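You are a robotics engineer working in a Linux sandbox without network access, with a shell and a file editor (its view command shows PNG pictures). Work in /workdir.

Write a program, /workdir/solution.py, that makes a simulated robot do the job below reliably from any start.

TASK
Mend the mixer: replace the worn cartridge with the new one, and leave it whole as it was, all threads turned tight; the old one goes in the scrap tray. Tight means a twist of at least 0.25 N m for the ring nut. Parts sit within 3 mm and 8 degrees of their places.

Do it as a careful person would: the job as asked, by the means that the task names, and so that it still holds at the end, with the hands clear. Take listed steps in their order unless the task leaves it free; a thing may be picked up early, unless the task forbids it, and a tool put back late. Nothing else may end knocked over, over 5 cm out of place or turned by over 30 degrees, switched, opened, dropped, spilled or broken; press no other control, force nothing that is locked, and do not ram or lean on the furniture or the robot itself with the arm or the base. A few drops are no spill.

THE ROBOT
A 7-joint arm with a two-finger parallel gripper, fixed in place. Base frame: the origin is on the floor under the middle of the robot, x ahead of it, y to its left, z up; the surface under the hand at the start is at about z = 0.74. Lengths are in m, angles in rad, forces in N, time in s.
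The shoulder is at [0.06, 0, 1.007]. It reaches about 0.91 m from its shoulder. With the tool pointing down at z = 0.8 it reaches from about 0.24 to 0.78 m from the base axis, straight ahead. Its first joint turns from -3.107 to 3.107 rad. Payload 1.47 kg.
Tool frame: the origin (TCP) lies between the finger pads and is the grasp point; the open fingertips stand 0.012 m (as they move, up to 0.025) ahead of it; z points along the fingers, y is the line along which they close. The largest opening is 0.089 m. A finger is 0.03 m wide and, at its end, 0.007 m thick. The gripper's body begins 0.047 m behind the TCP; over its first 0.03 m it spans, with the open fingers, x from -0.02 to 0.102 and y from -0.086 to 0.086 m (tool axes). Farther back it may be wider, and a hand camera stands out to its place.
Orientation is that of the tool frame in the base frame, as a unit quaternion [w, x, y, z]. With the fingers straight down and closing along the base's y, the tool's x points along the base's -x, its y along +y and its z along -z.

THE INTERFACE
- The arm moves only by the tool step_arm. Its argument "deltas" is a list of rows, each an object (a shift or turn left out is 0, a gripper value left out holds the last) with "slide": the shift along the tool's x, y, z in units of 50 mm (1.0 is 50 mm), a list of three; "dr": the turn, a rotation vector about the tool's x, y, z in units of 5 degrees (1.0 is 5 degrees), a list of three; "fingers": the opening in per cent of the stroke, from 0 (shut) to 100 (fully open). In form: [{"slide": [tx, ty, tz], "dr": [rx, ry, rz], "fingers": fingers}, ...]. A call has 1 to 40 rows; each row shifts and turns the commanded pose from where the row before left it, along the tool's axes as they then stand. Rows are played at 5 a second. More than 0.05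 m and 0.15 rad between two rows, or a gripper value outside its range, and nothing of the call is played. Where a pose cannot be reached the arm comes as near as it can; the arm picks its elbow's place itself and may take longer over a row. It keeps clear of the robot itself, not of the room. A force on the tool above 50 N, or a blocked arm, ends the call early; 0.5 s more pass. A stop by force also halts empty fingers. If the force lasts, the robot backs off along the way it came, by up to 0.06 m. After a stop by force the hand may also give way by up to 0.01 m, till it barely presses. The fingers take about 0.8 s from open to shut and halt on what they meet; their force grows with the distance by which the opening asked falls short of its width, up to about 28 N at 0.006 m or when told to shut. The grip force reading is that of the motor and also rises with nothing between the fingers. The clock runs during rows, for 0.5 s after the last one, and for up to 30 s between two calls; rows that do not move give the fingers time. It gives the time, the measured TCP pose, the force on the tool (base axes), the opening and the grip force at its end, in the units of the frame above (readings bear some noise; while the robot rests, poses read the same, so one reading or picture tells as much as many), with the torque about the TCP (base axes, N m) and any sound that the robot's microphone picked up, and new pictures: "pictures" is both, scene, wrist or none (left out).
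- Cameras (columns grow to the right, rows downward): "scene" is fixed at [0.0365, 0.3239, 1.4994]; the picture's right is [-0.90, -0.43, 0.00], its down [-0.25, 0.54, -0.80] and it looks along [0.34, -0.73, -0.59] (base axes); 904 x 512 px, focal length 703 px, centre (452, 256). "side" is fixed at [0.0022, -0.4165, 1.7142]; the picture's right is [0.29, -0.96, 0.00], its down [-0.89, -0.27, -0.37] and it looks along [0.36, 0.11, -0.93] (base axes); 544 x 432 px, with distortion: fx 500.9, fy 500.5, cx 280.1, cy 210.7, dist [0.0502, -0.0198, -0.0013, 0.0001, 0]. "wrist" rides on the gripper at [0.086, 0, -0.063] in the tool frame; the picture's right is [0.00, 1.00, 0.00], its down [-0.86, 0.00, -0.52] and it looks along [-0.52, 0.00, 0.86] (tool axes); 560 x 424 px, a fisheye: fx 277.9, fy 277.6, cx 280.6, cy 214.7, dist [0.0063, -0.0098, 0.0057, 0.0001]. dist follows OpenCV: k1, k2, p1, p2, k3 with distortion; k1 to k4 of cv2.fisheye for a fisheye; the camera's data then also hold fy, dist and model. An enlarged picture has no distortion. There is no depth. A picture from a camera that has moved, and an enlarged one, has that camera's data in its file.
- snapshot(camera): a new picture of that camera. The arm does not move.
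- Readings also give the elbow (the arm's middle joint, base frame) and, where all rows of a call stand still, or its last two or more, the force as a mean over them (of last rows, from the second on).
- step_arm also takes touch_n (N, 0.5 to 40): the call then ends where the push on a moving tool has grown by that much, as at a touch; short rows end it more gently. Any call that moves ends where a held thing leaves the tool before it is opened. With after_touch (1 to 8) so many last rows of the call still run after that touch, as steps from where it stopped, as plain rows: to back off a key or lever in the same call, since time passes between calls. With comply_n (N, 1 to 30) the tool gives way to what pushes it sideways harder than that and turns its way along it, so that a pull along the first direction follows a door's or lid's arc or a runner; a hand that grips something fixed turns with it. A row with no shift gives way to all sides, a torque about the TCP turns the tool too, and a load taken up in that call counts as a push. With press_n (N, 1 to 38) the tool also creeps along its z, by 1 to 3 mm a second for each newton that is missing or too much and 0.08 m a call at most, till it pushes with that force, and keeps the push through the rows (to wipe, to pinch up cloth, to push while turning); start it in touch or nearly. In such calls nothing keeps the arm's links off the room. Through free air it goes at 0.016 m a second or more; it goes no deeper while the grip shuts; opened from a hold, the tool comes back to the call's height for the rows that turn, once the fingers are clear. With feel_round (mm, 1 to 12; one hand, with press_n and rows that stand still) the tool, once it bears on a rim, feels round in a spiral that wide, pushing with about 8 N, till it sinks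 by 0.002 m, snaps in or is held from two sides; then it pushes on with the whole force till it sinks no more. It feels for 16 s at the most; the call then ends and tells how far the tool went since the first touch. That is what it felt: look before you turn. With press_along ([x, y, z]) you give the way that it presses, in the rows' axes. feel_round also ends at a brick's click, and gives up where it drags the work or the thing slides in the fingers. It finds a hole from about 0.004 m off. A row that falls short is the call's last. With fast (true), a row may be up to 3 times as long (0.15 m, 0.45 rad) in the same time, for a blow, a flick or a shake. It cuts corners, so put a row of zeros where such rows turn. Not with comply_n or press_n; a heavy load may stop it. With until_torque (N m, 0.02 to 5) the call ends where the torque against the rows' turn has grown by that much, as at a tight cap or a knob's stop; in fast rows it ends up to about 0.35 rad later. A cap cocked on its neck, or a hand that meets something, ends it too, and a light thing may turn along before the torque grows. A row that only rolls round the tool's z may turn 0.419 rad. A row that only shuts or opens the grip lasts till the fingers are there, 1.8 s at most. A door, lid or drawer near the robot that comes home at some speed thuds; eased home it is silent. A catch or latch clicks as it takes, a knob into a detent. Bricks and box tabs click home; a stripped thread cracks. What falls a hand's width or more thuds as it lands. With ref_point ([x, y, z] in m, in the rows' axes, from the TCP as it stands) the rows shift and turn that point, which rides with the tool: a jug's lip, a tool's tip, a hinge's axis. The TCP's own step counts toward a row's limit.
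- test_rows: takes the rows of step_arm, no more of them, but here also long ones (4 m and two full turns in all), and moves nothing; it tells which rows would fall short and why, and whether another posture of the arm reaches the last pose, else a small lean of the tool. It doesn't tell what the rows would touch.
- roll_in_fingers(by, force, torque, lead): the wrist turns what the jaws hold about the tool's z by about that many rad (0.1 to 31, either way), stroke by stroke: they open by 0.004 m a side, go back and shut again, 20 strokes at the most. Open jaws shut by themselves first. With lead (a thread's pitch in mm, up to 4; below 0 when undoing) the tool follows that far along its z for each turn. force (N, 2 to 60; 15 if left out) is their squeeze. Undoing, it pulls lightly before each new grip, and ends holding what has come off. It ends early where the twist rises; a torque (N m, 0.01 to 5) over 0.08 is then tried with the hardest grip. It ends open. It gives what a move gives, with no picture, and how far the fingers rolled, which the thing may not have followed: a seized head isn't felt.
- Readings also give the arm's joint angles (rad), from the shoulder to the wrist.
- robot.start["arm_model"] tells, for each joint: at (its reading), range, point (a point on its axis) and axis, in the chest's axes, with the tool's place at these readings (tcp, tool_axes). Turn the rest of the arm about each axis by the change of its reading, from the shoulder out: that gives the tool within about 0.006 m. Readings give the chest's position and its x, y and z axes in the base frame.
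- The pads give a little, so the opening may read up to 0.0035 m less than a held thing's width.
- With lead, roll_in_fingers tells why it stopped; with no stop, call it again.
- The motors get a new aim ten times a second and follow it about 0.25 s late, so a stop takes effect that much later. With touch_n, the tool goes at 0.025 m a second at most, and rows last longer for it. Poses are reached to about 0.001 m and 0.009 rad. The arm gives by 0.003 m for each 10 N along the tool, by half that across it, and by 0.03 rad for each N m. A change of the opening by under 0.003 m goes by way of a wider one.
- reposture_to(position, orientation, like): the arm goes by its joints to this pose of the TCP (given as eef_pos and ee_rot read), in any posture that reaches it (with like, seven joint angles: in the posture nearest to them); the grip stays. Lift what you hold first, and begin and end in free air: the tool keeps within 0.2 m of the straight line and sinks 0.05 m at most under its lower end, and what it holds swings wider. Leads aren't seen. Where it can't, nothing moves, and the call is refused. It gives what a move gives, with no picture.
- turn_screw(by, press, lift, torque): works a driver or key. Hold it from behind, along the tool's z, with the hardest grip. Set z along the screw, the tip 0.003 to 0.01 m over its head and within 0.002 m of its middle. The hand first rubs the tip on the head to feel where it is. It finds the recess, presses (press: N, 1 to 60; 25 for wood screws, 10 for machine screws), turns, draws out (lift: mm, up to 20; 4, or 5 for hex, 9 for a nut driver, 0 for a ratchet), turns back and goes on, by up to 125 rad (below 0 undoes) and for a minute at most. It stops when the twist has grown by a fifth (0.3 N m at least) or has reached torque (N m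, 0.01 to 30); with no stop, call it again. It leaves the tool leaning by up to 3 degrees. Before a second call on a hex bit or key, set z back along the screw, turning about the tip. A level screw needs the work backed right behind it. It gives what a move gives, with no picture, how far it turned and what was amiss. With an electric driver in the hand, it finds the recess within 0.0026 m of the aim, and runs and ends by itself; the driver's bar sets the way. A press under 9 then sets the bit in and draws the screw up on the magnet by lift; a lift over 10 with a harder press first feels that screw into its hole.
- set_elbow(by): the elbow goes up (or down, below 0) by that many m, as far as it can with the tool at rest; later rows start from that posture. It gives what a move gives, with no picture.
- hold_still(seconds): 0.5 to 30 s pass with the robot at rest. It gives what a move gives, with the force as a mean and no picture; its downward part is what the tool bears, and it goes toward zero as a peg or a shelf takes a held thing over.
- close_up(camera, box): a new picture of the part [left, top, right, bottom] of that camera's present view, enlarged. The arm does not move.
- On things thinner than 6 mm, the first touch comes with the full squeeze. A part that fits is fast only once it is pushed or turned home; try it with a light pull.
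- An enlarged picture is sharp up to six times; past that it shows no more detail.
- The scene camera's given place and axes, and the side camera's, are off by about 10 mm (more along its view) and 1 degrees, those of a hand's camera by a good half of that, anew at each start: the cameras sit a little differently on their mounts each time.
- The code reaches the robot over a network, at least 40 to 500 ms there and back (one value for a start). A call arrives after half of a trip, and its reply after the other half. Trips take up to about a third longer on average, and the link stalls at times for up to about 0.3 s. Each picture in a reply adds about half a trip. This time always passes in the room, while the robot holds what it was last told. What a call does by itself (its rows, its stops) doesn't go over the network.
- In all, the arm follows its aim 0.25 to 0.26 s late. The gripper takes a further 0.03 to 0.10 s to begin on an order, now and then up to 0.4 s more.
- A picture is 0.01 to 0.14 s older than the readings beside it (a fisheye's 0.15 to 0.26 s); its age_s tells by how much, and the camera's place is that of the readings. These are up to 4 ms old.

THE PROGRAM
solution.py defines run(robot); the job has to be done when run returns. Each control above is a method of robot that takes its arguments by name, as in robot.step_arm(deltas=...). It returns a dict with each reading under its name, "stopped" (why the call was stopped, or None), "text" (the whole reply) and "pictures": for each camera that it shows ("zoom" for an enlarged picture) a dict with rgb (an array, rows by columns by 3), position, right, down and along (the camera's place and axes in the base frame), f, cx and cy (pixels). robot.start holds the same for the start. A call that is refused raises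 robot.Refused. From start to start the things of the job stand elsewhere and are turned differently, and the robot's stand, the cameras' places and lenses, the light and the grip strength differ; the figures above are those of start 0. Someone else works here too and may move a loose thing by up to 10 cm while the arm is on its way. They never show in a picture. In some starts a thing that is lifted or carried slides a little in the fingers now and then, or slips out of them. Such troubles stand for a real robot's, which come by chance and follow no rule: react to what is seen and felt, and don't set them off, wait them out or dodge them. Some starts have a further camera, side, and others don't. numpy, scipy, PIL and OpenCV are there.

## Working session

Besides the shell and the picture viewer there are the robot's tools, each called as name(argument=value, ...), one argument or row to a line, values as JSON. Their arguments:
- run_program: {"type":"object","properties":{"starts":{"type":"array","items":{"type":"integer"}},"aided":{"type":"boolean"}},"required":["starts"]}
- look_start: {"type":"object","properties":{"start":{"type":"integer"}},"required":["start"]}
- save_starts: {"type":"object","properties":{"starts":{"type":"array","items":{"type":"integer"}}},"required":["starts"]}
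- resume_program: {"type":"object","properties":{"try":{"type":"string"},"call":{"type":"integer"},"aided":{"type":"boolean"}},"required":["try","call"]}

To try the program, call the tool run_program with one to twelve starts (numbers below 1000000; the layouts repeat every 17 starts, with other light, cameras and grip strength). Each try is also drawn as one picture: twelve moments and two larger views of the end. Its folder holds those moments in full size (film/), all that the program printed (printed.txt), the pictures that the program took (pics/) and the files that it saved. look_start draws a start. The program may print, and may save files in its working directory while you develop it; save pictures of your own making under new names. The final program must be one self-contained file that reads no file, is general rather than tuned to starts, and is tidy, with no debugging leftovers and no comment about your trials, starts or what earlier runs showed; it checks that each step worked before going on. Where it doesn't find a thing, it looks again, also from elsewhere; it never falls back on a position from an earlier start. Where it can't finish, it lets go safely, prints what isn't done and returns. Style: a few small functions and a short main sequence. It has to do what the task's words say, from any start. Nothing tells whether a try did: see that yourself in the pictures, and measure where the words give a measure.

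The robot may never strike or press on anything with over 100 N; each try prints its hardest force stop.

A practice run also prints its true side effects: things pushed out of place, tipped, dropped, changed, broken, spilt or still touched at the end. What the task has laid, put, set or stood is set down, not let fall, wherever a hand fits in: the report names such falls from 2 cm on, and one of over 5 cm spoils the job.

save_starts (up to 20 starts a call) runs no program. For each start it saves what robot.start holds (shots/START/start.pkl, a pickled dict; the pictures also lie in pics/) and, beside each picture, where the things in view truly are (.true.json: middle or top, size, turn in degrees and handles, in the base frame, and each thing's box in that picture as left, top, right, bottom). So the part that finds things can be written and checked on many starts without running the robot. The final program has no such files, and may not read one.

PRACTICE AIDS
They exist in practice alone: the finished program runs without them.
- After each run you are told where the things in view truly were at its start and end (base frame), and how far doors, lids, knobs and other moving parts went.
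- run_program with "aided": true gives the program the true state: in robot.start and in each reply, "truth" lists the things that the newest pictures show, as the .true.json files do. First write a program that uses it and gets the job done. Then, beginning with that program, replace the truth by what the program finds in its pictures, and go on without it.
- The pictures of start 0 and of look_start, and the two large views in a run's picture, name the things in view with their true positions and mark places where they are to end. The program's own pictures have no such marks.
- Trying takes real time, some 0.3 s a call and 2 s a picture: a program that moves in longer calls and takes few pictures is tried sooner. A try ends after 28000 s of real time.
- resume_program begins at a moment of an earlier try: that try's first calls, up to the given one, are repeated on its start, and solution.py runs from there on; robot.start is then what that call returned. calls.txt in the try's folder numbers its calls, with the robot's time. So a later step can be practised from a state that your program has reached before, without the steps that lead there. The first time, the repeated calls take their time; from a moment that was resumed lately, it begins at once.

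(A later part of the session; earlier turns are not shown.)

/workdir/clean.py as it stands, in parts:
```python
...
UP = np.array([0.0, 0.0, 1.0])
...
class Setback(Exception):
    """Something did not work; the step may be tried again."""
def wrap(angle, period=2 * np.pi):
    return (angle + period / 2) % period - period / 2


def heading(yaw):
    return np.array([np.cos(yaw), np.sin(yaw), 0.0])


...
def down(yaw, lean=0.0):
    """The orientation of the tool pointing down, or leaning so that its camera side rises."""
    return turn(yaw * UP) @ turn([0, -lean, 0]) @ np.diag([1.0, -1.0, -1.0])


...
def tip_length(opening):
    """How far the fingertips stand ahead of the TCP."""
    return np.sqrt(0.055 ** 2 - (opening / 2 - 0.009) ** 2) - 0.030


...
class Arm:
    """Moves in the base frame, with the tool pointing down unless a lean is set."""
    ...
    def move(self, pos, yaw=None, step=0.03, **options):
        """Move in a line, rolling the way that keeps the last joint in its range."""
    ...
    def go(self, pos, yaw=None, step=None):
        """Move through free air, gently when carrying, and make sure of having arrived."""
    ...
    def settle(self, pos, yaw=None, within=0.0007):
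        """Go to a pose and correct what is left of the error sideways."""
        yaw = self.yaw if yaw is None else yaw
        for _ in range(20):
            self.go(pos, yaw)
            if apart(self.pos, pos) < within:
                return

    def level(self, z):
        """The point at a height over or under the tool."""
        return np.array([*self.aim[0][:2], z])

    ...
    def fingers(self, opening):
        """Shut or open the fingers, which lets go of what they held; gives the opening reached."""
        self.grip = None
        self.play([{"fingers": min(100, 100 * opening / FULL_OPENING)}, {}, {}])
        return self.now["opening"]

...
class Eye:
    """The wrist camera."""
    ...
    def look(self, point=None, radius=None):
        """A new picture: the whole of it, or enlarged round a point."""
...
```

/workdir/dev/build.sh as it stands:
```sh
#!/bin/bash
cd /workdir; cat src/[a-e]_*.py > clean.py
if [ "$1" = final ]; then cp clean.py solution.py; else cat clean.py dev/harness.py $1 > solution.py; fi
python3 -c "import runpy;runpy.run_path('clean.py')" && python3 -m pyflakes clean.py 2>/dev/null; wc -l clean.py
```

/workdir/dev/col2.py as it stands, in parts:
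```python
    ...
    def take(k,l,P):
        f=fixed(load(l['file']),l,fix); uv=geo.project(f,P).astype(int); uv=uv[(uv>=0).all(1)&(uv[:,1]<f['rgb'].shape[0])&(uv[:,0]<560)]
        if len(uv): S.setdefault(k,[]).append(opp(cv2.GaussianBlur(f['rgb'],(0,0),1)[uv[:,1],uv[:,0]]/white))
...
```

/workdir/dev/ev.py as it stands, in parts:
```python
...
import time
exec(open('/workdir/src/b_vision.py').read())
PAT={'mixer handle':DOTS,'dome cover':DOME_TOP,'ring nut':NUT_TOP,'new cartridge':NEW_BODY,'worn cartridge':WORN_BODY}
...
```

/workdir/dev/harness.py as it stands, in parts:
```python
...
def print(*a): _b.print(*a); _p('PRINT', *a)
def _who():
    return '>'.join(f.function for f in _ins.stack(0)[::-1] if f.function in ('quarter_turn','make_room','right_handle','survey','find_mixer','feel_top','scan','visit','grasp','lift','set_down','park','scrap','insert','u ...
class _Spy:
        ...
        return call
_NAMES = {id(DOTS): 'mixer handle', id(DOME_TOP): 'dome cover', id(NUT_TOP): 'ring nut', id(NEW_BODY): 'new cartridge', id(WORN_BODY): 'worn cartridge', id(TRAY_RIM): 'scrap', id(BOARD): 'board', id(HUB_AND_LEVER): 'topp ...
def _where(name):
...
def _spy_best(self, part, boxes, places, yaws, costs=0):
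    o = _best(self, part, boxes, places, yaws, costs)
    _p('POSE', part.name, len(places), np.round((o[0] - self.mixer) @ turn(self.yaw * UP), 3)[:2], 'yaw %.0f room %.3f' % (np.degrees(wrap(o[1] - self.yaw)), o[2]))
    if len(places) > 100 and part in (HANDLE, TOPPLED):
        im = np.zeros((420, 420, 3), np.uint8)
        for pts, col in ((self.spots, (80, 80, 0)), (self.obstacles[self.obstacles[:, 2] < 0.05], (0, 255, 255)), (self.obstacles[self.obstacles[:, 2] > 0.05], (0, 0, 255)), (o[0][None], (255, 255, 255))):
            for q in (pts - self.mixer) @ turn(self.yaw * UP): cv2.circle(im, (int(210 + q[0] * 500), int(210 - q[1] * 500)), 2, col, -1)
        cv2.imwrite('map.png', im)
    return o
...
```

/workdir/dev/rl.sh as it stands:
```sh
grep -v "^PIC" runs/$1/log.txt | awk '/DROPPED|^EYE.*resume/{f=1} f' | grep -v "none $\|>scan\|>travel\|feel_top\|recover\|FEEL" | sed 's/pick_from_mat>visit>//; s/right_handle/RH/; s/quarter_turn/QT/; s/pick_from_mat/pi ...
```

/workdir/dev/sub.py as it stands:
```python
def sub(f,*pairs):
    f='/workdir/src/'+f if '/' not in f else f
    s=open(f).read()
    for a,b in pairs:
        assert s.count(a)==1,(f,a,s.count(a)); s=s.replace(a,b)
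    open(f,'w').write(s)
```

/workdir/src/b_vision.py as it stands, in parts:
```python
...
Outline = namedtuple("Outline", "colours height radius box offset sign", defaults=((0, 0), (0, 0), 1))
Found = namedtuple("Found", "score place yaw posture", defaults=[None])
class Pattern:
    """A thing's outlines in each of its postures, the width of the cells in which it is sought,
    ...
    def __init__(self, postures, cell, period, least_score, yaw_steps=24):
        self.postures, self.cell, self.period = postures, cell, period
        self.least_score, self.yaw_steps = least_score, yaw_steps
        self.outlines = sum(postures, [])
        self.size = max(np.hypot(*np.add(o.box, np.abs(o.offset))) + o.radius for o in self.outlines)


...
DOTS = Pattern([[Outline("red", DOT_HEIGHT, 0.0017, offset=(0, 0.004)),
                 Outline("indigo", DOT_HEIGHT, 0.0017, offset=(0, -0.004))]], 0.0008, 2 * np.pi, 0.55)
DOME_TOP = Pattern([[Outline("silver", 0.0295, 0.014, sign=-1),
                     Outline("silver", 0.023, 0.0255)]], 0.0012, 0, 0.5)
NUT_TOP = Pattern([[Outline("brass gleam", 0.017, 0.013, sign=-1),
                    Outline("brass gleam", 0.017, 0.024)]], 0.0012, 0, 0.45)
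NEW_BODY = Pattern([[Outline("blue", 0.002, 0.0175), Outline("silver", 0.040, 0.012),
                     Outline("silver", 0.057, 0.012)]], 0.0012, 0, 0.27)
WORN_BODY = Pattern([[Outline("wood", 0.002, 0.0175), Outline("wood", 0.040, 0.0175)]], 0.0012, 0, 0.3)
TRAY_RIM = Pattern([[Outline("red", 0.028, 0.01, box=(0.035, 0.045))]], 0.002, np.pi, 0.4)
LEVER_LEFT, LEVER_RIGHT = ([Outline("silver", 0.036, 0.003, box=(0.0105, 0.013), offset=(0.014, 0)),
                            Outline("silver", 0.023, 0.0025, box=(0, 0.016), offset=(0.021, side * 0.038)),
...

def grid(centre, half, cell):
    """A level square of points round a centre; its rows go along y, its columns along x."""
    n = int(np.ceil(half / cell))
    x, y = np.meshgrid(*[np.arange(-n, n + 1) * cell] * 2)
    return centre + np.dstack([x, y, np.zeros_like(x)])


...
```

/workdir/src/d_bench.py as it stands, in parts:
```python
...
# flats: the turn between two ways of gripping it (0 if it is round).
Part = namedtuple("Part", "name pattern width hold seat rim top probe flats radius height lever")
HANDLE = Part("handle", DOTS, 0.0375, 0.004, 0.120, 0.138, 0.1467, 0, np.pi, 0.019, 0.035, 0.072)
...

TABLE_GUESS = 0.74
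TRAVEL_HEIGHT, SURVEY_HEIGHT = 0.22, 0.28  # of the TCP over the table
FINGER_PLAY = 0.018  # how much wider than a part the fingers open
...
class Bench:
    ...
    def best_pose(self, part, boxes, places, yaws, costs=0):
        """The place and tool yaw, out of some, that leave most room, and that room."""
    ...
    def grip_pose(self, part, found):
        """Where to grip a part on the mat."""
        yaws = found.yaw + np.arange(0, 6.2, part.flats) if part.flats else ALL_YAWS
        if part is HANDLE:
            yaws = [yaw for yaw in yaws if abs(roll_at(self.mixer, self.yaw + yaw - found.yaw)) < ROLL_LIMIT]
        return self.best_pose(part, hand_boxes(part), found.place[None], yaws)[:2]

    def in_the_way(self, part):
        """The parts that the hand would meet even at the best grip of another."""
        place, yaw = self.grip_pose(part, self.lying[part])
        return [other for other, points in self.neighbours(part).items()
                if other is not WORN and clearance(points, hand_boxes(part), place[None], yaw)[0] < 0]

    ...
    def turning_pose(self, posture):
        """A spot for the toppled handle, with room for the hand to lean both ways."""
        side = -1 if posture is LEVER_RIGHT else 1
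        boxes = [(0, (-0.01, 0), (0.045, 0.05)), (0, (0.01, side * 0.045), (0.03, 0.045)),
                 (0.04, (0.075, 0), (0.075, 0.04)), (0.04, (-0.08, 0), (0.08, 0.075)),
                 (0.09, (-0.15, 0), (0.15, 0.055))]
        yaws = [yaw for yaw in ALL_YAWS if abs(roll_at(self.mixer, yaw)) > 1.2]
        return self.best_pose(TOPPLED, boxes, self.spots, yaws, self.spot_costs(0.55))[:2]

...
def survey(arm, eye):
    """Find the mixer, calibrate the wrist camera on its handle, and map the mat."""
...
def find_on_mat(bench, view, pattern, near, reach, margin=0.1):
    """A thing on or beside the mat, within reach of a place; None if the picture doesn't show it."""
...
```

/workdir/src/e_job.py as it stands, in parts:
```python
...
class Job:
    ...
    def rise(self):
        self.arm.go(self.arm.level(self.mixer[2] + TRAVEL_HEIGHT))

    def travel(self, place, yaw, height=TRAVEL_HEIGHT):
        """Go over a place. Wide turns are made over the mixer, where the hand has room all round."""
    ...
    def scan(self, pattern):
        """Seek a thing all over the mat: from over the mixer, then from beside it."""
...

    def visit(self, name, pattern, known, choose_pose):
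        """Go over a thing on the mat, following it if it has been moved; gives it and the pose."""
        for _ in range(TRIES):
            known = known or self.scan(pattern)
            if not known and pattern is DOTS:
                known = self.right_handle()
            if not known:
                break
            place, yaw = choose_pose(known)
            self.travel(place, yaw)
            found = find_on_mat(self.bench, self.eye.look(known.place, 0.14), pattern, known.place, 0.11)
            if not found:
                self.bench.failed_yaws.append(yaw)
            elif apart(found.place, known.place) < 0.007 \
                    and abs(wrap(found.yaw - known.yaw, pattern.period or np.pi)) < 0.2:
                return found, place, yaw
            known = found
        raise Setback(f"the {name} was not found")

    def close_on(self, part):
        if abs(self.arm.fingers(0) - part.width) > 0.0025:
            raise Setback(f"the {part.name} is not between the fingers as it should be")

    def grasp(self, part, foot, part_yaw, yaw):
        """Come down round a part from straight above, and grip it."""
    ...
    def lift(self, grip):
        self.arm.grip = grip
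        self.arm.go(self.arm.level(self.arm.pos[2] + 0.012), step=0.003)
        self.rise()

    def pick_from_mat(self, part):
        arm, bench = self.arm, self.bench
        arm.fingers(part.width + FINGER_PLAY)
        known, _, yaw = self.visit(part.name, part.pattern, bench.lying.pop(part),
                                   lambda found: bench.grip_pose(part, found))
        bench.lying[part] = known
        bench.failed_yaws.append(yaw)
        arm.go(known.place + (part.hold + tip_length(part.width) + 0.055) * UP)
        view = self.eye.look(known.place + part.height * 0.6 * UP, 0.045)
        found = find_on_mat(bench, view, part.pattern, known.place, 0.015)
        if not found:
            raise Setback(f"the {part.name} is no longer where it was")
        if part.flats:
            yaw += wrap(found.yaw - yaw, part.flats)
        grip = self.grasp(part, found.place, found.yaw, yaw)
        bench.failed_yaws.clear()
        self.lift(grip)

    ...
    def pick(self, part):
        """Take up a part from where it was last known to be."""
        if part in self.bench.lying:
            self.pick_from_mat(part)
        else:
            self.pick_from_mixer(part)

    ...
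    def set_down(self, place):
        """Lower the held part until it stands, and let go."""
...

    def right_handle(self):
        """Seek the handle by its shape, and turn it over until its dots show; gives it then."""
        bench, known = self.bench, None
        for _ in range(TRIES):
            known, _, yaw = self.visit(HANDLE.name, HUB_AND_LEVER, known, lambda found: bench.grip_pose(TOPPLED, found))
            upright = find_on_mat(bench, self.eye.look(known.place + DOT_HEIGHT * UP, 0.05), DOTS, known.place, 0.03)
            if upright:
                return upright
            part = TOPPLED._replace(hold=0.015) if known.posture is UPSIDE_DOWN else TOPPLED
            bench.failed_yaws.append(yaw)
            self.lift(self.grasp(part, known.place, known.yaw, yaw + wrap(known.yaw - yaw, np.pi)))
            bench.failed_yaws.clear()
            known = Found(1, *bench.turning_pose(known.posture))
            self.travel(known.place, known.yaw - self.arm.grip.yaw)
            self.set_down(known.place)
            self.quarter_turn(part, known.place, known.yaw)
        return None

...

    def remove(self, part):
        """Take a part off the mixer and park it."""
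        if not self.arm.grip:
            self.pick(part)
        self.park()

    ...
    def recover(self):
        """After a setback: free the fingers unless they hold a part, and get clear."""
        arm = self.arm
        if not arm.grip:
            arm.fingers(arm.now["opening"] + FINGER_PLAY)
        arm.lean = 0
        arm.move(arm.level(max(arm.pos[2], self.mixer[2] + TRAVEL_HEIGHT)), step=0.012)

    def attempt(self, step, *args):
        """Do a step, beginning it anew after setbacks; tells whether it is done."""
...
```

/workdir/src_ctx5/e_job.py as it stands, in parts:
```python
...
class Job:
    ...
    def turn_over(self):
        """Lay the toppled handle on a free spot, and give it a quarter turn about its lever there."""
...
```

View /workdir/m.png

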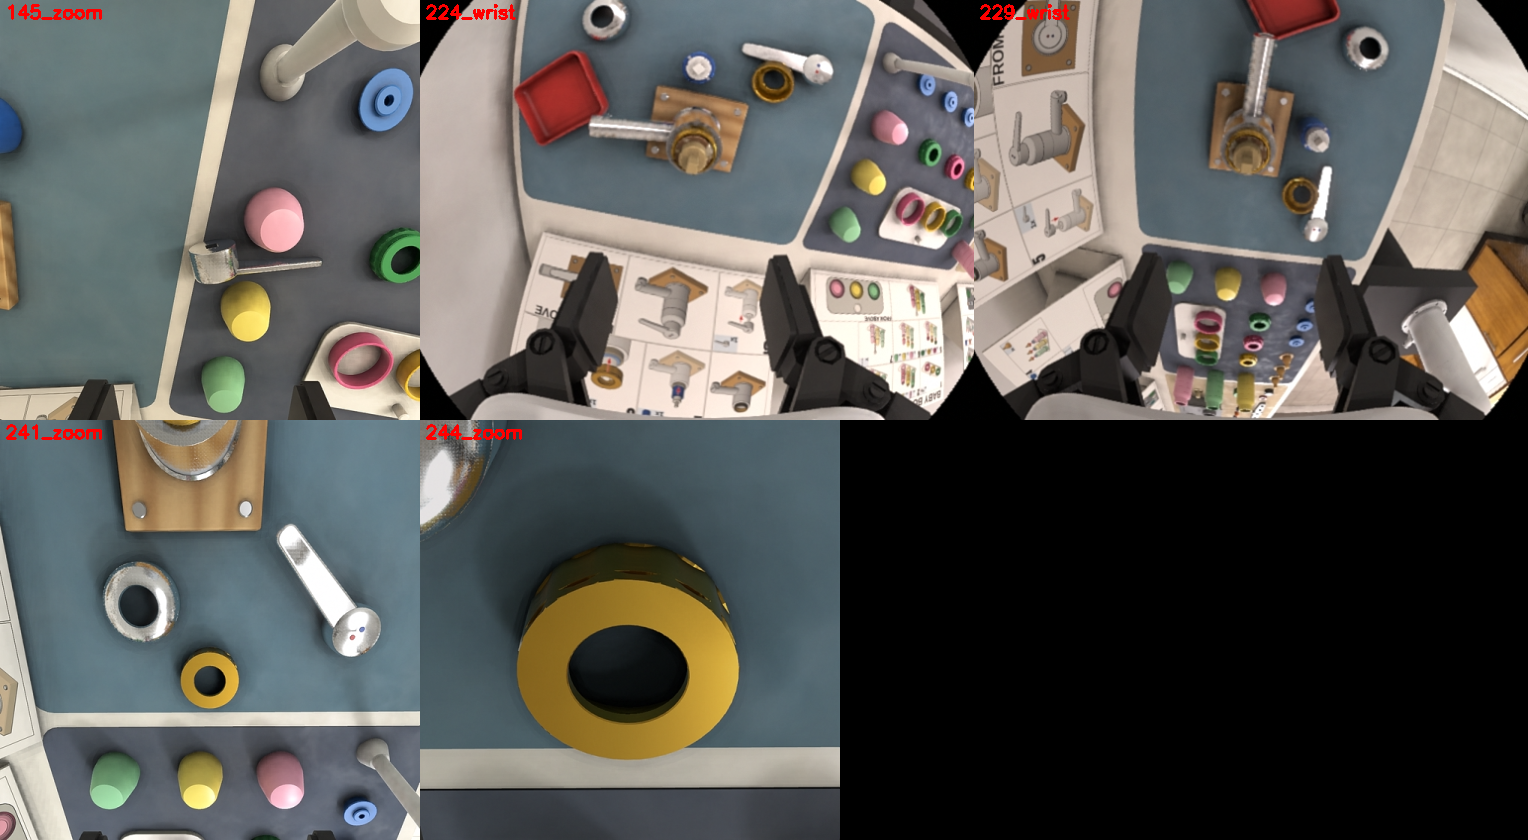

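```bash
cd /workdir; rm -rf src_ctx5; cp -r src src_054; cat > /tmp/e.py <<'EOF'
import re
exec(open('/workdir/dev/sub.py').read())
s=open('/workdir/src/b_vision.py').read()
a=s.index('LEVER_LEFT, LEVER_RIGHT = '); b=s.index('\n\ndef grid')
s=s[:a]+'''
# Toppled parts. One that lies on its side has its top along x.
LEVER_LEFT, LEVER_RIGHT = ((Outline("silver", 0.036, 0.003, box=(0.0105, 0.013)),
                            Outline("silver", 0.023, 0.0025, box=(0, 0.016), offset=(0.007, side * 0.038)),
                            Outline("silver", 0.016, 0.0025, box=(0, 0.016), offset=(0.007, side * 0.070)))
                           for side in (1, -1))
LEVER_DOWN = Outline("silver", 0.029, 0.0185), Outline("silver", 0.005, 0.008, box=(0, 0.026), offset=(0, 0.055))
THREAD_UP = Outline("brass gleam", 0.017, 0.024), Outline("brass gleam", 0.017, 0.020, sign=-1)
NEW_DOWN, WORN_DOWN = ((Outline(body, 0.02, 0.002, box=(0.018, 0.0155)),
                        Outline(stem, 0.02, 0.002, box=(0.015, 0.007), offset=(0.038, 0)))
                       for body, stem in (("blue", "silver"), ("wood", "wood")))
HANDLE_FALLEN = Pattern([LEVER_LEFT, LEVER_RIGHT, LEVER_DOWN], 0.002, 2 * np.pi, 0.5, yaw_steps=90)
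NUT_FALLEN = Pattern([THREAD_UP], 0.0012, 0, 0.35)
NEW_FALLEN = Pattern([NEW_DOWN], 0.002, 2 * np.pi, 0.35, yaw_steps=60)
WORN_FALLEN = Pattern([WORN_DOWN], 0.002, 2 * np.pi, 0.35, yaw_steps=60)
'''+s[b:]
s=s.replace('self.outlines = sum(postures, [])','self.outlines = [outline for posture in postures for outline in posture]')
open('/workdir/src/b_vision.py','w').write(s)
s=open('/workdir/src/d_bench.py').read()
a=s.index('Part = namedtuple'); b=s.index('\nTABLE_GUESS =')
s=s[:a]+'''Part = namedtuple("Part", "name pattern fallen width hold seat rim top probe flats radius height lever")
HANDLE = Part("handle", DOTS, HANDLE_FALLEN, 0.0375, 0.004, 0.120, 0.138, 0.1467, 0, np.pi, 0.019, 0.035, 0.072)
DOME = Part("dome", DOME_TOP, None, 0.0545, 0.003, 0.088, 0.106, 0.1167, 0.03, 0, 0.028, 0.029, 0)
NUT = Part("ring nut", NUT_TOP, NUT_FALLEN, 0.048, 0.003, 0.089, 0.106, 0.106, 0.03, 0, 0.024, 0.017, 0)
WORN = Part("worn cartridge", WORN_BODY, WORN_FALLEN, 0.0238, 0.0425, 0.063, 0.101, 0.138, 0, 0, 0.018, 0.075, 0)
NEW = Part("new cartridge", NEW_BODY, NEW_FALLEN, 0.009, 0.059, 0.063, 0.101, 0.138, 0, np.pi / 2, 0.018, 0.075, 0)

# A toppled part is carried with the tool at a twist to it, and stood up by quarter turns about its y,
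# along which it has its girth. For each of the turns the fingertips go to a point (x, height) of it.
Toppled = namedtuple("Toppled", "name width hold flats twist girth turns")
ON_ITS_SIDE = Toppled("toppled handle", 0.028, 0.006, np.pi, np.pi / 2, 0.0375, [(-0.017, 0.0165)])
ROLLED = Toppled("toppled cartridge", 0.035, 0.008, np.pi, 0, 0.035, [(0, 0.0145)])
TOPPLED = {LEVER_LEFT: ON_ITS_SIDE, LEVER_RIGHT: ON_ITS_SIDE, NEW_DOWN: ROLLED, WORN_DOWN: ROLLED,
           LEVER_DOWN: Toppled("toppled handle", 0.0375, 0.012, np.pi, np.pi / 2, 0.0375, [(-0.003, 0.0195)]),
           THREAD_UP: Toppled("toppled ring nut", 0.048, 0.003, 0, 0, 0.048, [(-0.006, 0.0095), (-0.008, 0.02)])}
'''+s[b:]
open('/workdir/src/d_bench.py','w').write(s)
sub('d_bench.py',
 ('''        """A spot for the toppled handle, with room for the hand to lean both ways."""
        side = -1 if posture is LEVER_RIGHT else 1
        boxes = [(0, (-0.01, 0), (0.045, 0.05)), (0, (0.01, side * 0.045), (0.03, 0.045)),
                 (0.04, (0.075, 0), (0.075, 0.04)), (0.04, (-0.08, 0), (0.08, 0.075)),
                 (0.09, (-0.15, 0), (0.15, 0.055))]
''', '''        """A spot for a toppled part, with room for the hand to lean both ways."""
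        boxes = [(0, (-0.02, 0), (0.045, 0.05)), (0.04, (0.065, 0), (0.075, 0.04)),
                 (0.04, (-0.09, 0), (0.08, 0.075)), (0.09, (-0.16, 0), (0.15, 0.055))]
        boxes += [(0, outline.offset, np.add(outline.box, outline.radius + 0.005)) for outline in posture]
'''),
 ('self.best_pose(TOPPLED, boxes,', 'self.best_pose(TOPPLED[posture], boxes,'),
 ('''    def in_the_way(self''', '''    def carrying_pose(self, found):
        """Where to grip a toppled part."""
        toppled = TOPPLED[found.posture]
        return self.grip_pose(toppled, found._replace(yaw=found.yaw + toppled.twist))

    def in_the_way(self'''))
s=open('/workdir/src/e_job.py').read()
a=s.index('    def right_handle'); b=s.index('    def remove(self')
s=s[:a]+'''    def turn_over(self, part):
        """Seek a part that has toppled, carry it to a free spot and turn it there; gives where it is then."""
        arm, bench = self.arm, self.bench
        found, _, yaw = self.visit(part.name, part.fallen, None, bench.carrying_pose)
        standing = find_on_mat(bench, self.eye.look(found.place + 0.02 * UP, 0.06), part.pattern, found.place, 0.03)
        if standing:
            return standing
        toppled = TOPPLED[found.posture]
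        arm.fingers(toppled.width + FINGER_PLAY)
        self.take(toppled, found, yaw)
        place, yaw = bench.turning_pose(found.posture)
        self.travel(place, yaw - arm.grip.yaw if toppled.flats else yaw)
        self.set_down(place)
        self.travel(place, yaw)
        for x, height in toppled.turns:
            self.quarter_turn(toppled._replace(width=toppled.girth), place + x * heading(yaw), height)
        return Found(1, place, yaw)

    def quarter_turn(self, toppled, foot, height):
        """Grip a thing at a height over a point with the hand leaning one way; set it down leaning the other."""
        arm = self.arm
        arm.fingers(toppled.width + FINGER_PLAY)
        arm.lean = -0.52
        grip = foot + height * UP - tip_length(toppled.width) * down(arm.yaw, arm.lean)[:, 2]
        arm.settle(grip + 0.04 * UP)
        arm.move(grip, step=0.004, touch_n=7)
        self.close_on(toppled)
        arm.go(grip + 0.015 * UP, step=0.004)
        arm.lean = 0.93
        arm.go(grip + 0.015 * UP, step=0.004)
        arm.move(arm.level(foot[2] + 0.02), step=0.001, touch_n=3)
        arm.fingers(toppled.width + FINGER_PLAY)
        arm.go(arm.pos - 0.028 * heading(arm.yaw) + 0.002 * UP, step=0.004)
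        arm.lean = 0
        self.rise()

'''+s[b:]
open('/workdir/src/e_job.py','w').write(s)
sub('e_job.py',
 ('def visit(self, name, pattern, known, choose_pose):', 'def visit(self, name, pattern, known, choose_pose, last_resort=lambda: None):'),
 ('''            known = known or self.scan(pattern)
            if not known and pattern is DOTS:
                known = self.right_handle()
''', '''            known = known or self.scan(pattern) or last_resort()
'''),
 ('''        arm.fingers(part.width + FINGER_PLAY)
        known, _, yaw = self.visit(part.name, part.pattern, bench.lying.pop(part),
                                   lambda found: bench.grip_pose(part, found))
        bench.lying[part] = known
        bench.failed_yaws.append(yaw)
        arm.go(''', '''        known, _, yaw = self.visit(part.name, part.pattern, bench.lying.pop(part),
                                   lambda found: bench.grip_pose(part, found),
                                   lambda: part.fallen and self.turn_over(part))
        bench.lying[part] = known
        arm.fingers(part.width + FINGER_PLAY)
        arm.go('''),
 ('''        if not found:
            raise Setback(f"the {part.name} is no longer where it was")
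        if part.flats:
            yaw += wrap(found.yaw - yaw, part.flats)
        grip = self.grasp(part, found.place, found.yaw, yaw)
        bench.failed_yaws.clear()
        self.lift(grip)
''', '''        if not found:
            bench.failed_yaws.append(yaw)
            raise Setback(f"the {part.name} is no longer where it was")
        self.take(part, found, yaw + wrap(found.yaw - known.yaw, part.flats) if part.flats else yaw)
'''),
 ('''    def pick_from_mat(self''', '''    def take(self, part, found, yaw):
        """Grip and lift a thing on the mat. A yaw at which that fails is avoided the next time."""
        self.bench.failed_yaws.append(yaw)
        grip = self.grasp(part, found.place, found.yaw, yaw)
        self.bench.failed_yaws.clear()
        self.lift(grip)

    def pick_from_mat(self'''),
)
EOF
python3 /tmp/e.py; sed -i "s/'right_handle'/'turn_over'/; s/id(HUB_AND_LEVER): 'toppled'/id(HANDLE_FALLEN): 'toppled', id(NUT_FALLEN): 'fallen nut', id(NEW_FALLEN): 'fallen new', id(WORN_FALLEN): 'fallen worn'/; s/part in (HANDLE, TOPPLED)/False/" dev/harness.py
cat > dev/x_lay.py <<'EOF'

def _st(job, name):
    job.arm.robot.snapshot(camera='wrist'); t = _truth[name]; return t['centre'], t['yaw'], t.get('tilt')
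_TN = {'toppled handle': 'mixer handle', 'toppled ring nut': 'ring nut'}
_qt = Job.quarter_turn
def _dqt(self, toppled, *a):
    _qt(self, toppled, *a); print('TURNED', _st(self, _cur[0]))
Job.quarter_turn = _dqt
_cur = [None]
def _lay(job, part, name):
    arm = job.arm; grip = arm.grip; _cur[0] = name
    place, yaw = job.bench.turning_pose(NEW_DOWN)
    job.travel(place, yaw); job.bench.lying[part] = Found(1, place, 0)
    if part is NUT:
        job.set_down(place); job.rise(); t = TOPPLED[THREAD_UP]
        for x, h in t.turns: job.quarter_turn(t, place + x * heading(yaw), h)
    else:
        arm.lean = 0.7; arm.go(place + (part.hold + 0.03) * UP - 0.02 * heading(yaw), step=0.006)
        arm.fingers(0.06); arm.lean = 0; job.rise()
    print('LAID', _st(job, name))
def _again(job, part):
    if not job.arm.grip: job.pick(part)
def _run(robot):
    arm = Arm(robot); eye = Eye(arm); job = Job(arm, eye, survey(arm, eye))
    job.attempt(job.pick_from_mat, NEW); _lay(job, NEW, 'new cartridge')
    print('NEW', job.attempt(job.remove, NEW), _st(job, 'new cartridge'))
    for p in (HANDLE, DOME): job.attempt(job.remove, p)
    job.attempt(job.pick, NUT); _lay(job, NUT, 'ring nut')
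    print('NUT', job.attempt(job.remove, NUT), _st(job, 'ring nut'))
    job.attempt(job.pick, WORN); _lay(job, WORN, 'worn cartridge')
    print('WORN', job.attempt(job.scrap), _st(job, 'worn cartridge'))
TRIES = 3
EOF
dev/build.sh dev/x_lay.py
```

```text
1098 clean.py
```

run_program(
  starts=[7,4,10],
  aided=true,
)

```text
start 7: the program crashed; ended at 496 s after 257 calls; force stops 1, the hardest at 58 N; side effects: mx new is still touched; mx nut is still touched; picture: runs/055_start7/film.png
truly, at the start (base frame, m): new cartridge middle [0.3, -0.529, 0.777], turned -108.0 degrees; dome cover middle [0.435, -0.365, 0.843], turned -90.0 degrees; mixer handle middle [0.435, -0.401, 0.878], turned -90.0 degrees; scrap top [0.476, -0.497, 0.744], turned -154.0 degrees; carrier handle middle [0.265, -0.127, 0.828], turned -90.0 degrees; pink hood middle [0.355, -0.105, 0.763], turned -90.0 degrees; yellow hood middle [0.435, -0.105, 0.763], turned -90.0 degrees; green collar middle [0.36, 0.01, 0.749], turned -90.0 degrees; green hood middle [0.52, -0.105, 0.763], turned -90.0 degrees; vent insert middle [0.265, -0.057, 0.749], turned -90.0 degrees; vent insert middle [0.265, 0.009, 0.749], turned -90.0 degrees; pink collar middle [0.36, 0.095, 0.749], turned -90.0 degrees; vent insert middle [0.265, 0.075, 0.749], turned -90.0 degrees; bottle carrier middle [0.482, 0.095, 0.753], turned -90.0 degrees
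truly, at the end (base frame, m): new cartridge middle [0.316, -0.352, 0.777], turned -131.0 degrees; ring nut middle [0.289, -0.346, 0.801], turned 97.0 degrees; dome cover middle [0.316, -0.455, 0.754], turned -64.0 degrees; mixer handle middle [0.344, -0.267, 0.758], turned -37.0 degrees; worn cartridge middle [0.435, -0.365, 0.84], turned -90.0 degrees; scrap top [0.476, -0.497, 0.744], turned -154.0 degrees; carrier handle middle [0.265, -0.127, 0.828], turned -90.0 degrees; scrap tray middle [0.476, -0.497, 0.754], turned -154.0 degrees; pink hood middle [0.355, -0.105, 0.763], turned -90.0 degrees; yellow hood middle [0.435, -0.105, 0.763], turned -90.0 degrees; vent insert middle [0.265, -0.057, 0.749], turned -90.0 degrees; green hood middle [0.52, -0.105, 0.763], turned -90.0 degrees; green collar middle [0.36, 0.01, 0.749], turned -90.0 degrees; tap leaflet middle [0.689, -0.37, 0.873], turned -95.0 degrees
LAID ([0.302, -0.335, 0.777], -133.0, 0)
Setback: the new cartridge slipped out of the fingers
Setback: the new cartridge was not found
Setback: the fingers met something on their way to the new cartridge
NEW False ([0.309, -0.34, 0.778], -132.0, 16)
Setback: the dome slipped out of the fingers
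Traceback (most recent call last):
  File "solution.py", line 1159, in run
    _run(_Spy(robot))
    ~~~~^^^^^^^^^^^^^
  File "solution.py", line 1187, in _run
    job.attempt(job.pick, NUT); _lay(job, NUT, 'ring nut')
                                ~~~~^^^^^^^^^^^^^^^^^^^^^^
  File "solution.py", line 1174, in _lay
    job.set_down(place); job.rise(); t = TOPPLED[THREAD_UP]
    ~~~~~~~~~~~~^^^^^^^
  File "solution.py", line 843, in set_down
    arm.go(target + (SLIDE_ROOM + 0.004) * UP)
    ~~~~~~^^^^^^^^^^^^^^^^^^^^^^^^^^^^^^^^^^^^
  File "solution.py", line 317, in go
    raise Setback(f"the hand did not get to {np.round(pos, 3)}")
<run_path>.Setback: the hand did not get to [ 0.275 -0.325  0.785]

start 4: the program crashed; ended at 809 s after 456 calls; force stops 0; side effects: mx nut is still touched; picture: runs/055_start4/film.png
truly, at the start (base frame, m): new cartridge middle [0.241, 0.375, 0.777], turned -15.0 degrees; dome cover middle [0.365, 0.485, 0.843], turned 0.0 degrees; mixer handle middle [0.401, 0.485, 0.878], turned 0.0 degrees; scrap top [0.554, 0.442, 0.744], turned -178.0 degrees; carrier handle middle [0.127, 0.315, 0.828], turned 0.0 degrees
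truly, at the end (base frame, m): new cartridge middle [0.451, 0.377, 0.777], turned -135.0 degrees; ring nut middle [0.412, 0.306, 0.749], turned 170.0 degrees; dome cover middle [0.215, 0.485, 0.754], turned 0.0 degrees; mixer handle middle [0.319, 0.351, 0.758], turned -22.0 degrees; worn cartridge middle [0.365, 0.485, 0.84], turned 0.0 degrees; scrap top [0.554, 0.442, 0.744], turned -178.0 degrees; scrap tray middle [0.554, 0.442, 0.754], turned -178.0 degrees; carrier handle middle [0.127, 0.315, 0.828], turned 0.0 degrees; pink hood middle [0.105, 0.405, 0.763], turned 0.0 degrees; vent insert middle [0.057, 0.315, 0.749], turned 0.0 degrees; yellow hood middle [0.105, 0.485, 0.763], turned 0.0 degrees; tap leaflet middle [0.376, 0.714, 0.873], turned -5.0 degrees; green hood middle [0.105, 0.57, 0.763], turned 0.0 degrees; vent insert middle [-0.009, 0.315, 0.749], turned 0.0 degrees
LAID ([0.365, 0.365, 0.777], 136.0, 0)
Setback: the new cartridge slipped out of the fingers
TURNED ([0.346, 0.384, 0.777], 131.0, 0)
Setback: the new cartridge slipped out of the fingers
TURNED ([0.345, 0.386, 0.777], 147.0, 0)
NEW True ([0.451, 0.377, 0.777], -135.0, 0)
TURNED ([0.418, 0.299, 0.748], 170.0, 180)
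Traceback (most recent call last):
  File "solution.py", line 1159, in run
    _run(_Spy(robot))
    ~~~~^^^^^^^^^^^^^
  File "solution.py", line 1187, in _run
    job.attempt(job.pick, NUT); _lay(job, NUT, 'ring nut')
                                ~~~~^^^^^^^^^^^^^^^^^^^^^^
  File "solution.py", line 1175, in _lay
    for x, h in t.turns: job.quarter_turn(t, place + x * heading(yaw), h)
                         ~~~~~~~~~~~~~~~~^^^^^^^^^^^^^^^^^^^^^^^^^^^^^^^^
  File "solution.py", line 1166, in _dqt
    _qt(self, toppled, *a); print('TURNED', _st(self, _cur[0]))
    ~~~^^^^^^^^^^^^^^^^^^^
  File "solution.py", line 885, in quarter_turn
    self.close_on(toppled)
    ~~~~~~~~~~~~~^^^^^^^^^
  File "solution.py", line 763, in close_on
    raise Setback(f"the {part.name} is not between the fingers as it should be")
<run_path>.Setback: the toppled ring nut is not between the fingers as it should be

start 10: the program crashed; ended at 109 s after 60 calls; force stops 0; side effects: mx new on the floor; picture: runs/055_start10/film.png
truly, at the start (base frame, m): new cartridge middle [0.427, 0.409, 0.777], turned 142.0 degrees; dome cover middle [0.415, 0.485, 0.843], turned 0.0 degrees; mixer handle middle [0.451, 0.485, 0.878], turned 0.0 degrees; scrap top [0.594, 0.471, 0.744], turned 122.0 degrees
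truly, at the end (base frame, m): new cartridge middle [0.511, 0.206, 0.722], turned -94.0 degrees; dome cover middle [0.415, 0.485, 0.843], turned 0.0 degrees; mixer handle middle [0.451, 0.489, 0.878], turned 6.0 degrees; scrap top [0.594, 0.471, 0.744], turned 122.0 degrees; scrap tray middle [0.594, 0.471, 0.754], turned 122.0 degrees; carrier handle middle [0.177, 0.315, 0.828], turned 0.0 degrees; yellow hood middle [0.155, 0.485, 0.763], turned 0.0 degrees; pink hood middle [0.155, 0.405, 0.763], turned 0.0 degrees; green hood middle [0.155, 0.57, 0.763], turned 0.0 degrees; tap leaflet middle [0.429, 0.799, 0.873], turned -1.0 degrees; vent insert middle [0.107, 0.315, 0.749], turned 0.0 degrees; green collar middle [0.04, 0.41, 0.749], turned 0.0 degrees
Traceback (most recent call last):
  File "solution.py", line 1159, in run
    _run(_Spy(robot))
    ~~~~^^^^^^^^^^^^^
  File "solution.py", line 1184, in _run
    job.attempt(job.pick_from_mat, NEW); _lay(job, NEW, 'new cartridge')
                                         ~~~~^^^^^^^^^^^^^^^^^^^^^^^^^^^
  File "solution.py", line 1172, in _lay
    job.travel(place, yaw); job.bench.lying[part] = Found(1, place, 0)
    ~~~~~~~~~~^^^^^^^^^^^^
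  File "solution.py", line 729, in travel
    arm.go(self.mixer + height * UP, yaw)
    ~~~~~~^^^^^^^^^^^^^^^^^^^^^^^^^^^^^^^
  File "solution.py", line 313, in go
    if not self.move(pos, yaw, step) and "left the tool" not in self.now["stopped"]:
           ~~~~~~~~~^^^^^^^^^^^^^^^^
  File "solution.py", line 306, in move
    return self.play([row(a, b) for a, b in zip(poses, poses[1:])], **options)
           ~~~~~~~~~^^^^^^^^^^^^^^^^^^^^^^^^^^^^^^^^^^^^^^^^^^^^^^^^^^^^^^^^^^
  File "solution.py", line 288, in play
    raise Setback(f"the {part.name} slipped out of the fingers")
<run_path>.Setback: the new cartridge slipped out of the fingers
```

```bash
cd /workdir; grep -v "^PIC" runs/055_start4/log.txt | grep "FIND.*\(fallen\|new\)\|POSE\|PRINT" | cut -c1-110 | uniq -f2 -c | tail -n +5 | head -50;  grep -v "^PIC" runs/055_start4/log.txt | tail -22 | cut -c1-200 | sed 's/ j [-0-9. ]*/ /; s/ T [-0-9.]* / /; s/step //; s/the commanded.*//'; grep -v "^PIC" runs/055_start7/log.txt | grep "FIND.*\(fallen\)\|PRINT" | cut -c1-110 | uniq -f2 -c
```

```text
      1 POSE new cartridge 1 [-0.125 -0.11 ] yaw -14 room 0.023
      1 FIND 45 new cartridge reach 0.110 0.58 [0.2404 0.3747 0.7398] err 0.7 yaw 0.4
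      1 FIND 49 new cartridge reach 0.015 0.56 [0.2408 0.3749 0.7398] err 0.2 yaw -0.2
      1 POSE toppled cartridge 1382 [ 0.   -0.12] yaw 135 room 0.017
      1 PRINT LAID ([0.365, 0.365, 0.777], 136.0, 0)
      1 POSE new cartridge 1 [ 0.   -0.12] yaw -90 room 0.048
      1 FIND 67 new cartridge reach 0.110 0.57 [0.3647 0.3647 0.7398] err 0.4 yaw -0.6
      1 POSE new cartridge 1 [ 0.   -0.12] yaw -45 room 0.012
      1 FIND 72 new cartridge reach 0.110 0.58 [0.3646 0.3645 0.7398] err 0.6 yaw -0.9
      1 FIND 76 new cartridge reach 0.015 0.55 [0.3647 0.3647 0.7398] err 0.4 yaw -0.8
      1 POSE new cartridge 1382 [ 0.09 -0.1 ] yaw 45 room 0.020
      1 PRINT Setback: the new cartridge slipped out of the fingers
      1 POSE new cartridge 1 [-0.   -0.12] yaw -45 room 0.012
      1 FIND 91 new cartridge reach 0.110 none 
      3 FIND 96 new cartridge reach 0.250 none 
      1 FIND 108 new cartridge reach 0.250 0.36 [0.4136 0.3158 0.7398] err 4.4
      1 FIND 112 new cartridge reach 0.320 0.39 [0.4162 0.3179 0.7398] err 2.4
      1 FIND 117 new cartridge reach 0.320 0.38 [0.4166 0.3164 0.7398] err 4.0
      1 FIND 122 new cartridge reach 0.320 0.38 [0.4169 0.3158 0.7398] err 4.6
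      1 FIND 127 new cartridge reach 0.320 0.39 [0.4165 0.317  0.7398] err 3.4
      2 FIND 132 new cartridge reach 0.320 none 
      1 FIND 142 fallen new reach 0.250 none 
      1 FIND 146 fallen new reach 0.250 0.64 [0.4069 0.3281 0.7398] 
      1 POSE toppled cartridge 1 [ 0.042 -0.156] yaw 113 room 0.009
      1 FIND 150 fallen new reach 0.110 0.72 [0.4099 0.3316 0.7398] 
      1 FIND 152 new cartridge reach 0.030 0.37 [0.416  0.3154 0.7398] err 4.7
      1 POSE toppled cartridge 1382 [ 0.   -0.12] yaw 135 room 0.017
      1 PRINT TURNED ([0.346, 0.384, 0.777], 131.0, 0)
      1 POSE new cartridge 1 [ 0.   -0.12] yaw -45 room 0.013
      1 FIND 189 new cartridge reach 0.110 0.56 [0.3455 0.3837 0.7398] err 0.6 yaw -0.6
      1 POSE new cartridge 1 [-0.019 -0.101] yaw -50 room -0.006
      1 FIND 192 new cartridge reach 0.110 0.58 [0.3455 0.3834 0.7398] err 0.8 yaw -0.5
      1 FIND 196 new cartridge reach 0.015 0.54 [0.3458 0.3831 0.7398] err 0.9 yaw -0.4
      1 POSE new cartridge 1382 [ 0.09 -0.1 ] yaw 45 room 0.020
      1 PRINT Setback: the new cartridge slipped out of the fingers
      1 POSE new cartridge 1 [-0.019 -0.101] yaw -49 room -0.006
      1 FIND 209 new cartridge reach 0.110 none 
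      4 FIND 214 new cartridge reach 0.250 none 
      6 FIND 231 new cartridge reach 0.320 none 
      1 FIND 261 fallen new reach 0.250 none 
      1 FIND 265 fallen new reach 0.250 0.50 [0.3869 0.2621 0.7398] 
      1 POSE toppled cartridge 1 [ 0.022 -0.222] yaw 176 room -0.015
      1 FIND 269 fallen new reach 0.110 0.62 [0.3954 0.2679 0.7398] 
      1 POSE toppled cartridge 1 [ 0.031 -0.216] yaw 180 room -0.016
      1 FIND 272 fallen new reach 0.110 0.63 [0.3949 0.2676 0.7398] 
      1 FIND 274 new cartridge reach 0.030 none 
      1 POSE toppled cartridge 1382 [ 0.   -0.12] yaw 135 room 0.017
      1 PRINT TURNED ([0.345, 0.386, 0.777], 147.0, 0)
      1 POSE new cartridge 1 [ 0.   -0.12] yaw -45 room 0.013
      1 FIND 310 new cartridge reach 0.110 0.56 [0.3442 0.3851 0.7398] err 1.2 yaw -0.4
  #435 set_down t770 [0.4339, 0.2946, 0.7869] y-22.7 F [-0.3, -0.4, -1.4] o 0.0482 
  #436 set_down touch_n t773 [0.4347, 0.295, 0.7671] y-22.7 F [-0.1, 0.5, 0.7] o 0.0482 stopped in row 13: the force on the tool changed by as much as was ask
  #437 set_down press_n t775 [0.4345, 0.295, 0.7671] y-22.7 F [-0.5, 0.3, 3.0] o 0.0482 
  #438 set_down>let_go t776 [0.4337, 0.2948, 0.7655] y-22.7 F [0.6, 0.6, 0.2] o 0.0656 
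  #439 set_down>let_go t777 [0.4343, 0.295, 0.8085] y-22.7 F [-1.0, 0.4, 0.0] o 0.0656 
  #440  t779 [0.4344, 0.2945, 0.9593] y-22.6 F [-0.1, 0.6, 0.0] o 0.0656 
  #441 quarter_turn t780 [0.4345, 0.2946, 0.959] y-22.6 F [0.3, 0.4, 0.4] o 0.0656 
  #442 quarter_turn t782 [0.4404, 0.2921, 0.8095] y-22.6 F [-0.3, 0.3, 0.6] o 0.0656 
  #443 quarter_turn touch_n t785 [0.4394, 0.2908, 0.7695] y-22.6 F [-0.8, -0.6, -0.5] o 0.0656 
  #444 quarter_turn t786 [0.4392, 0.2912, 0.7696] y-22.4 F [-0.5, 0.3, -0.5] o 0.0484 
  #445 quarter_turn t788 [0.4395, 0.2935, 0.7837] y-22.6 F [0.1, 0.1, -0.6] o 0.0484 
  #446 quarter_turn t791 [0.4399, 0.2935, 0.7846] y-23.0 F [0.3, 0.7, -0.5] o 0.0484 
  #447 quarter_turn touch_n t794 [0.4401, 0.2934, 0.773] y-22.8 F [-1.2, -0.1, 0.5] o 0.0484 stopped in row 15: the force on the tool changed
  #448 quarter_turn t796 [0.439, 0.2935, 0.773] y-23.0 F [0.0, 0.2, -0.9] o 0.0655 
  #449 quarter_turn t798 [0.4136, 0.304, 0.776] y-23.0 F [-0.9, 0.0, 0.2] o 0.0655 
  #450 quarter_turn t800 [0.4131, 0.3037, 0.9592] y-22.6 F [-0.3, 0.2, -0.2] o 0.0655 
PRINT TURNED ([0.418, 0.299, 0.748], 170.0, 180)
  #452 quarter_turn t802 [0.4131, 0.3037, 0.9596] y-22.7 F [0.1, 0.1, 0.2] o 0.0655 
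  #453 quarter_turn t803 [0.4384, 0.2949, 0.8196] y-22.6 F [1.6, 0.3, 0.2] o 0.0655 
  #454 quarter_turn t804 [0.4382, 0.2933, 0.8196] y-22.7 F [0.9, 0.5, -0.2] o 0.0655 
  #455 quarter_turn touch_n t806 [0.4383, 0.2927, 0.779] y-22.7 F [-0.8, 0.1, 0.1] o 0.0655 
  #456 quarter_turn t808 [0.439, 0.2936, 0.7816] y-22.8 F [0.9, -1.2, 5.6] o 0.0 
      1 PRINT LAID ([0.302, -0.335, 0.777], -133.0, 0)
      1 PRINT Setback: the new cartridge slipped out of the fingers
      1 PRINT Setback: the new cartridge was not found
      1 PRINT Setback: the fingers met something on their way to the new cartridge
      1 PRINT NEW False ([0.309, -0.34, 0.778], -132.0, 16)
      1 PRINT Setback: the dome slipped out of the fingers
```

```bash
cd /workdir; python3 - <<'EOF'
exec(open('/workdir/dev/sub.py').read())
sub('/workdir/dev/x_lay.py',
 ('for x, h in t.turns: job', 'for x, h in t.turns[:1]: job'),
 ('arm.lean = 0.7; arm.go(place + (part.hold + 0.03) * UP - 0.02 * heading(yaw), step=0.006)\n        arm.fingers(0.06);', 'arm.lean = 1.15; arm.go(place + 0.12 * UP - 0.05 * heading(yaw), step=0.006); arm.move(arm.level(place[2] + 0.03), step=0.003, touch_n=3)\n        arm.fingers(0.06); arm.go(arm.pos - 0.03 * heading(yaw) + 0.02 * UP);'),
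 ('''    job.attempt(job.pick_from_mat, NEW); _lay(job, NEW, 'new cartridge')
    print('NEW', job.attempt(job.remove, NEW), _st(job, 'new cartridge'))
''', ''),
 ('''_st(job, 'worn cartridge'))
''', '''_st(job, 'worn cartridge'))
    job.attempt(job.pick_from_mat, NEW); _lay(job, NEW, 'new cartridge')
    print('NEW', job.attempt(job.remove, NEW), _st(job, 'new cartridge'))
'''),
 ('def _again', '''_lay0 = _lay
def _lay(job, *a):
    try: _lay0(job, *a)
    except Setback as e: print('LAY FAILED', e); job.recover()
def _again'''))
EOF
dev/build.sh dev/x_lay.py
```

```text
1098 clean.py
```

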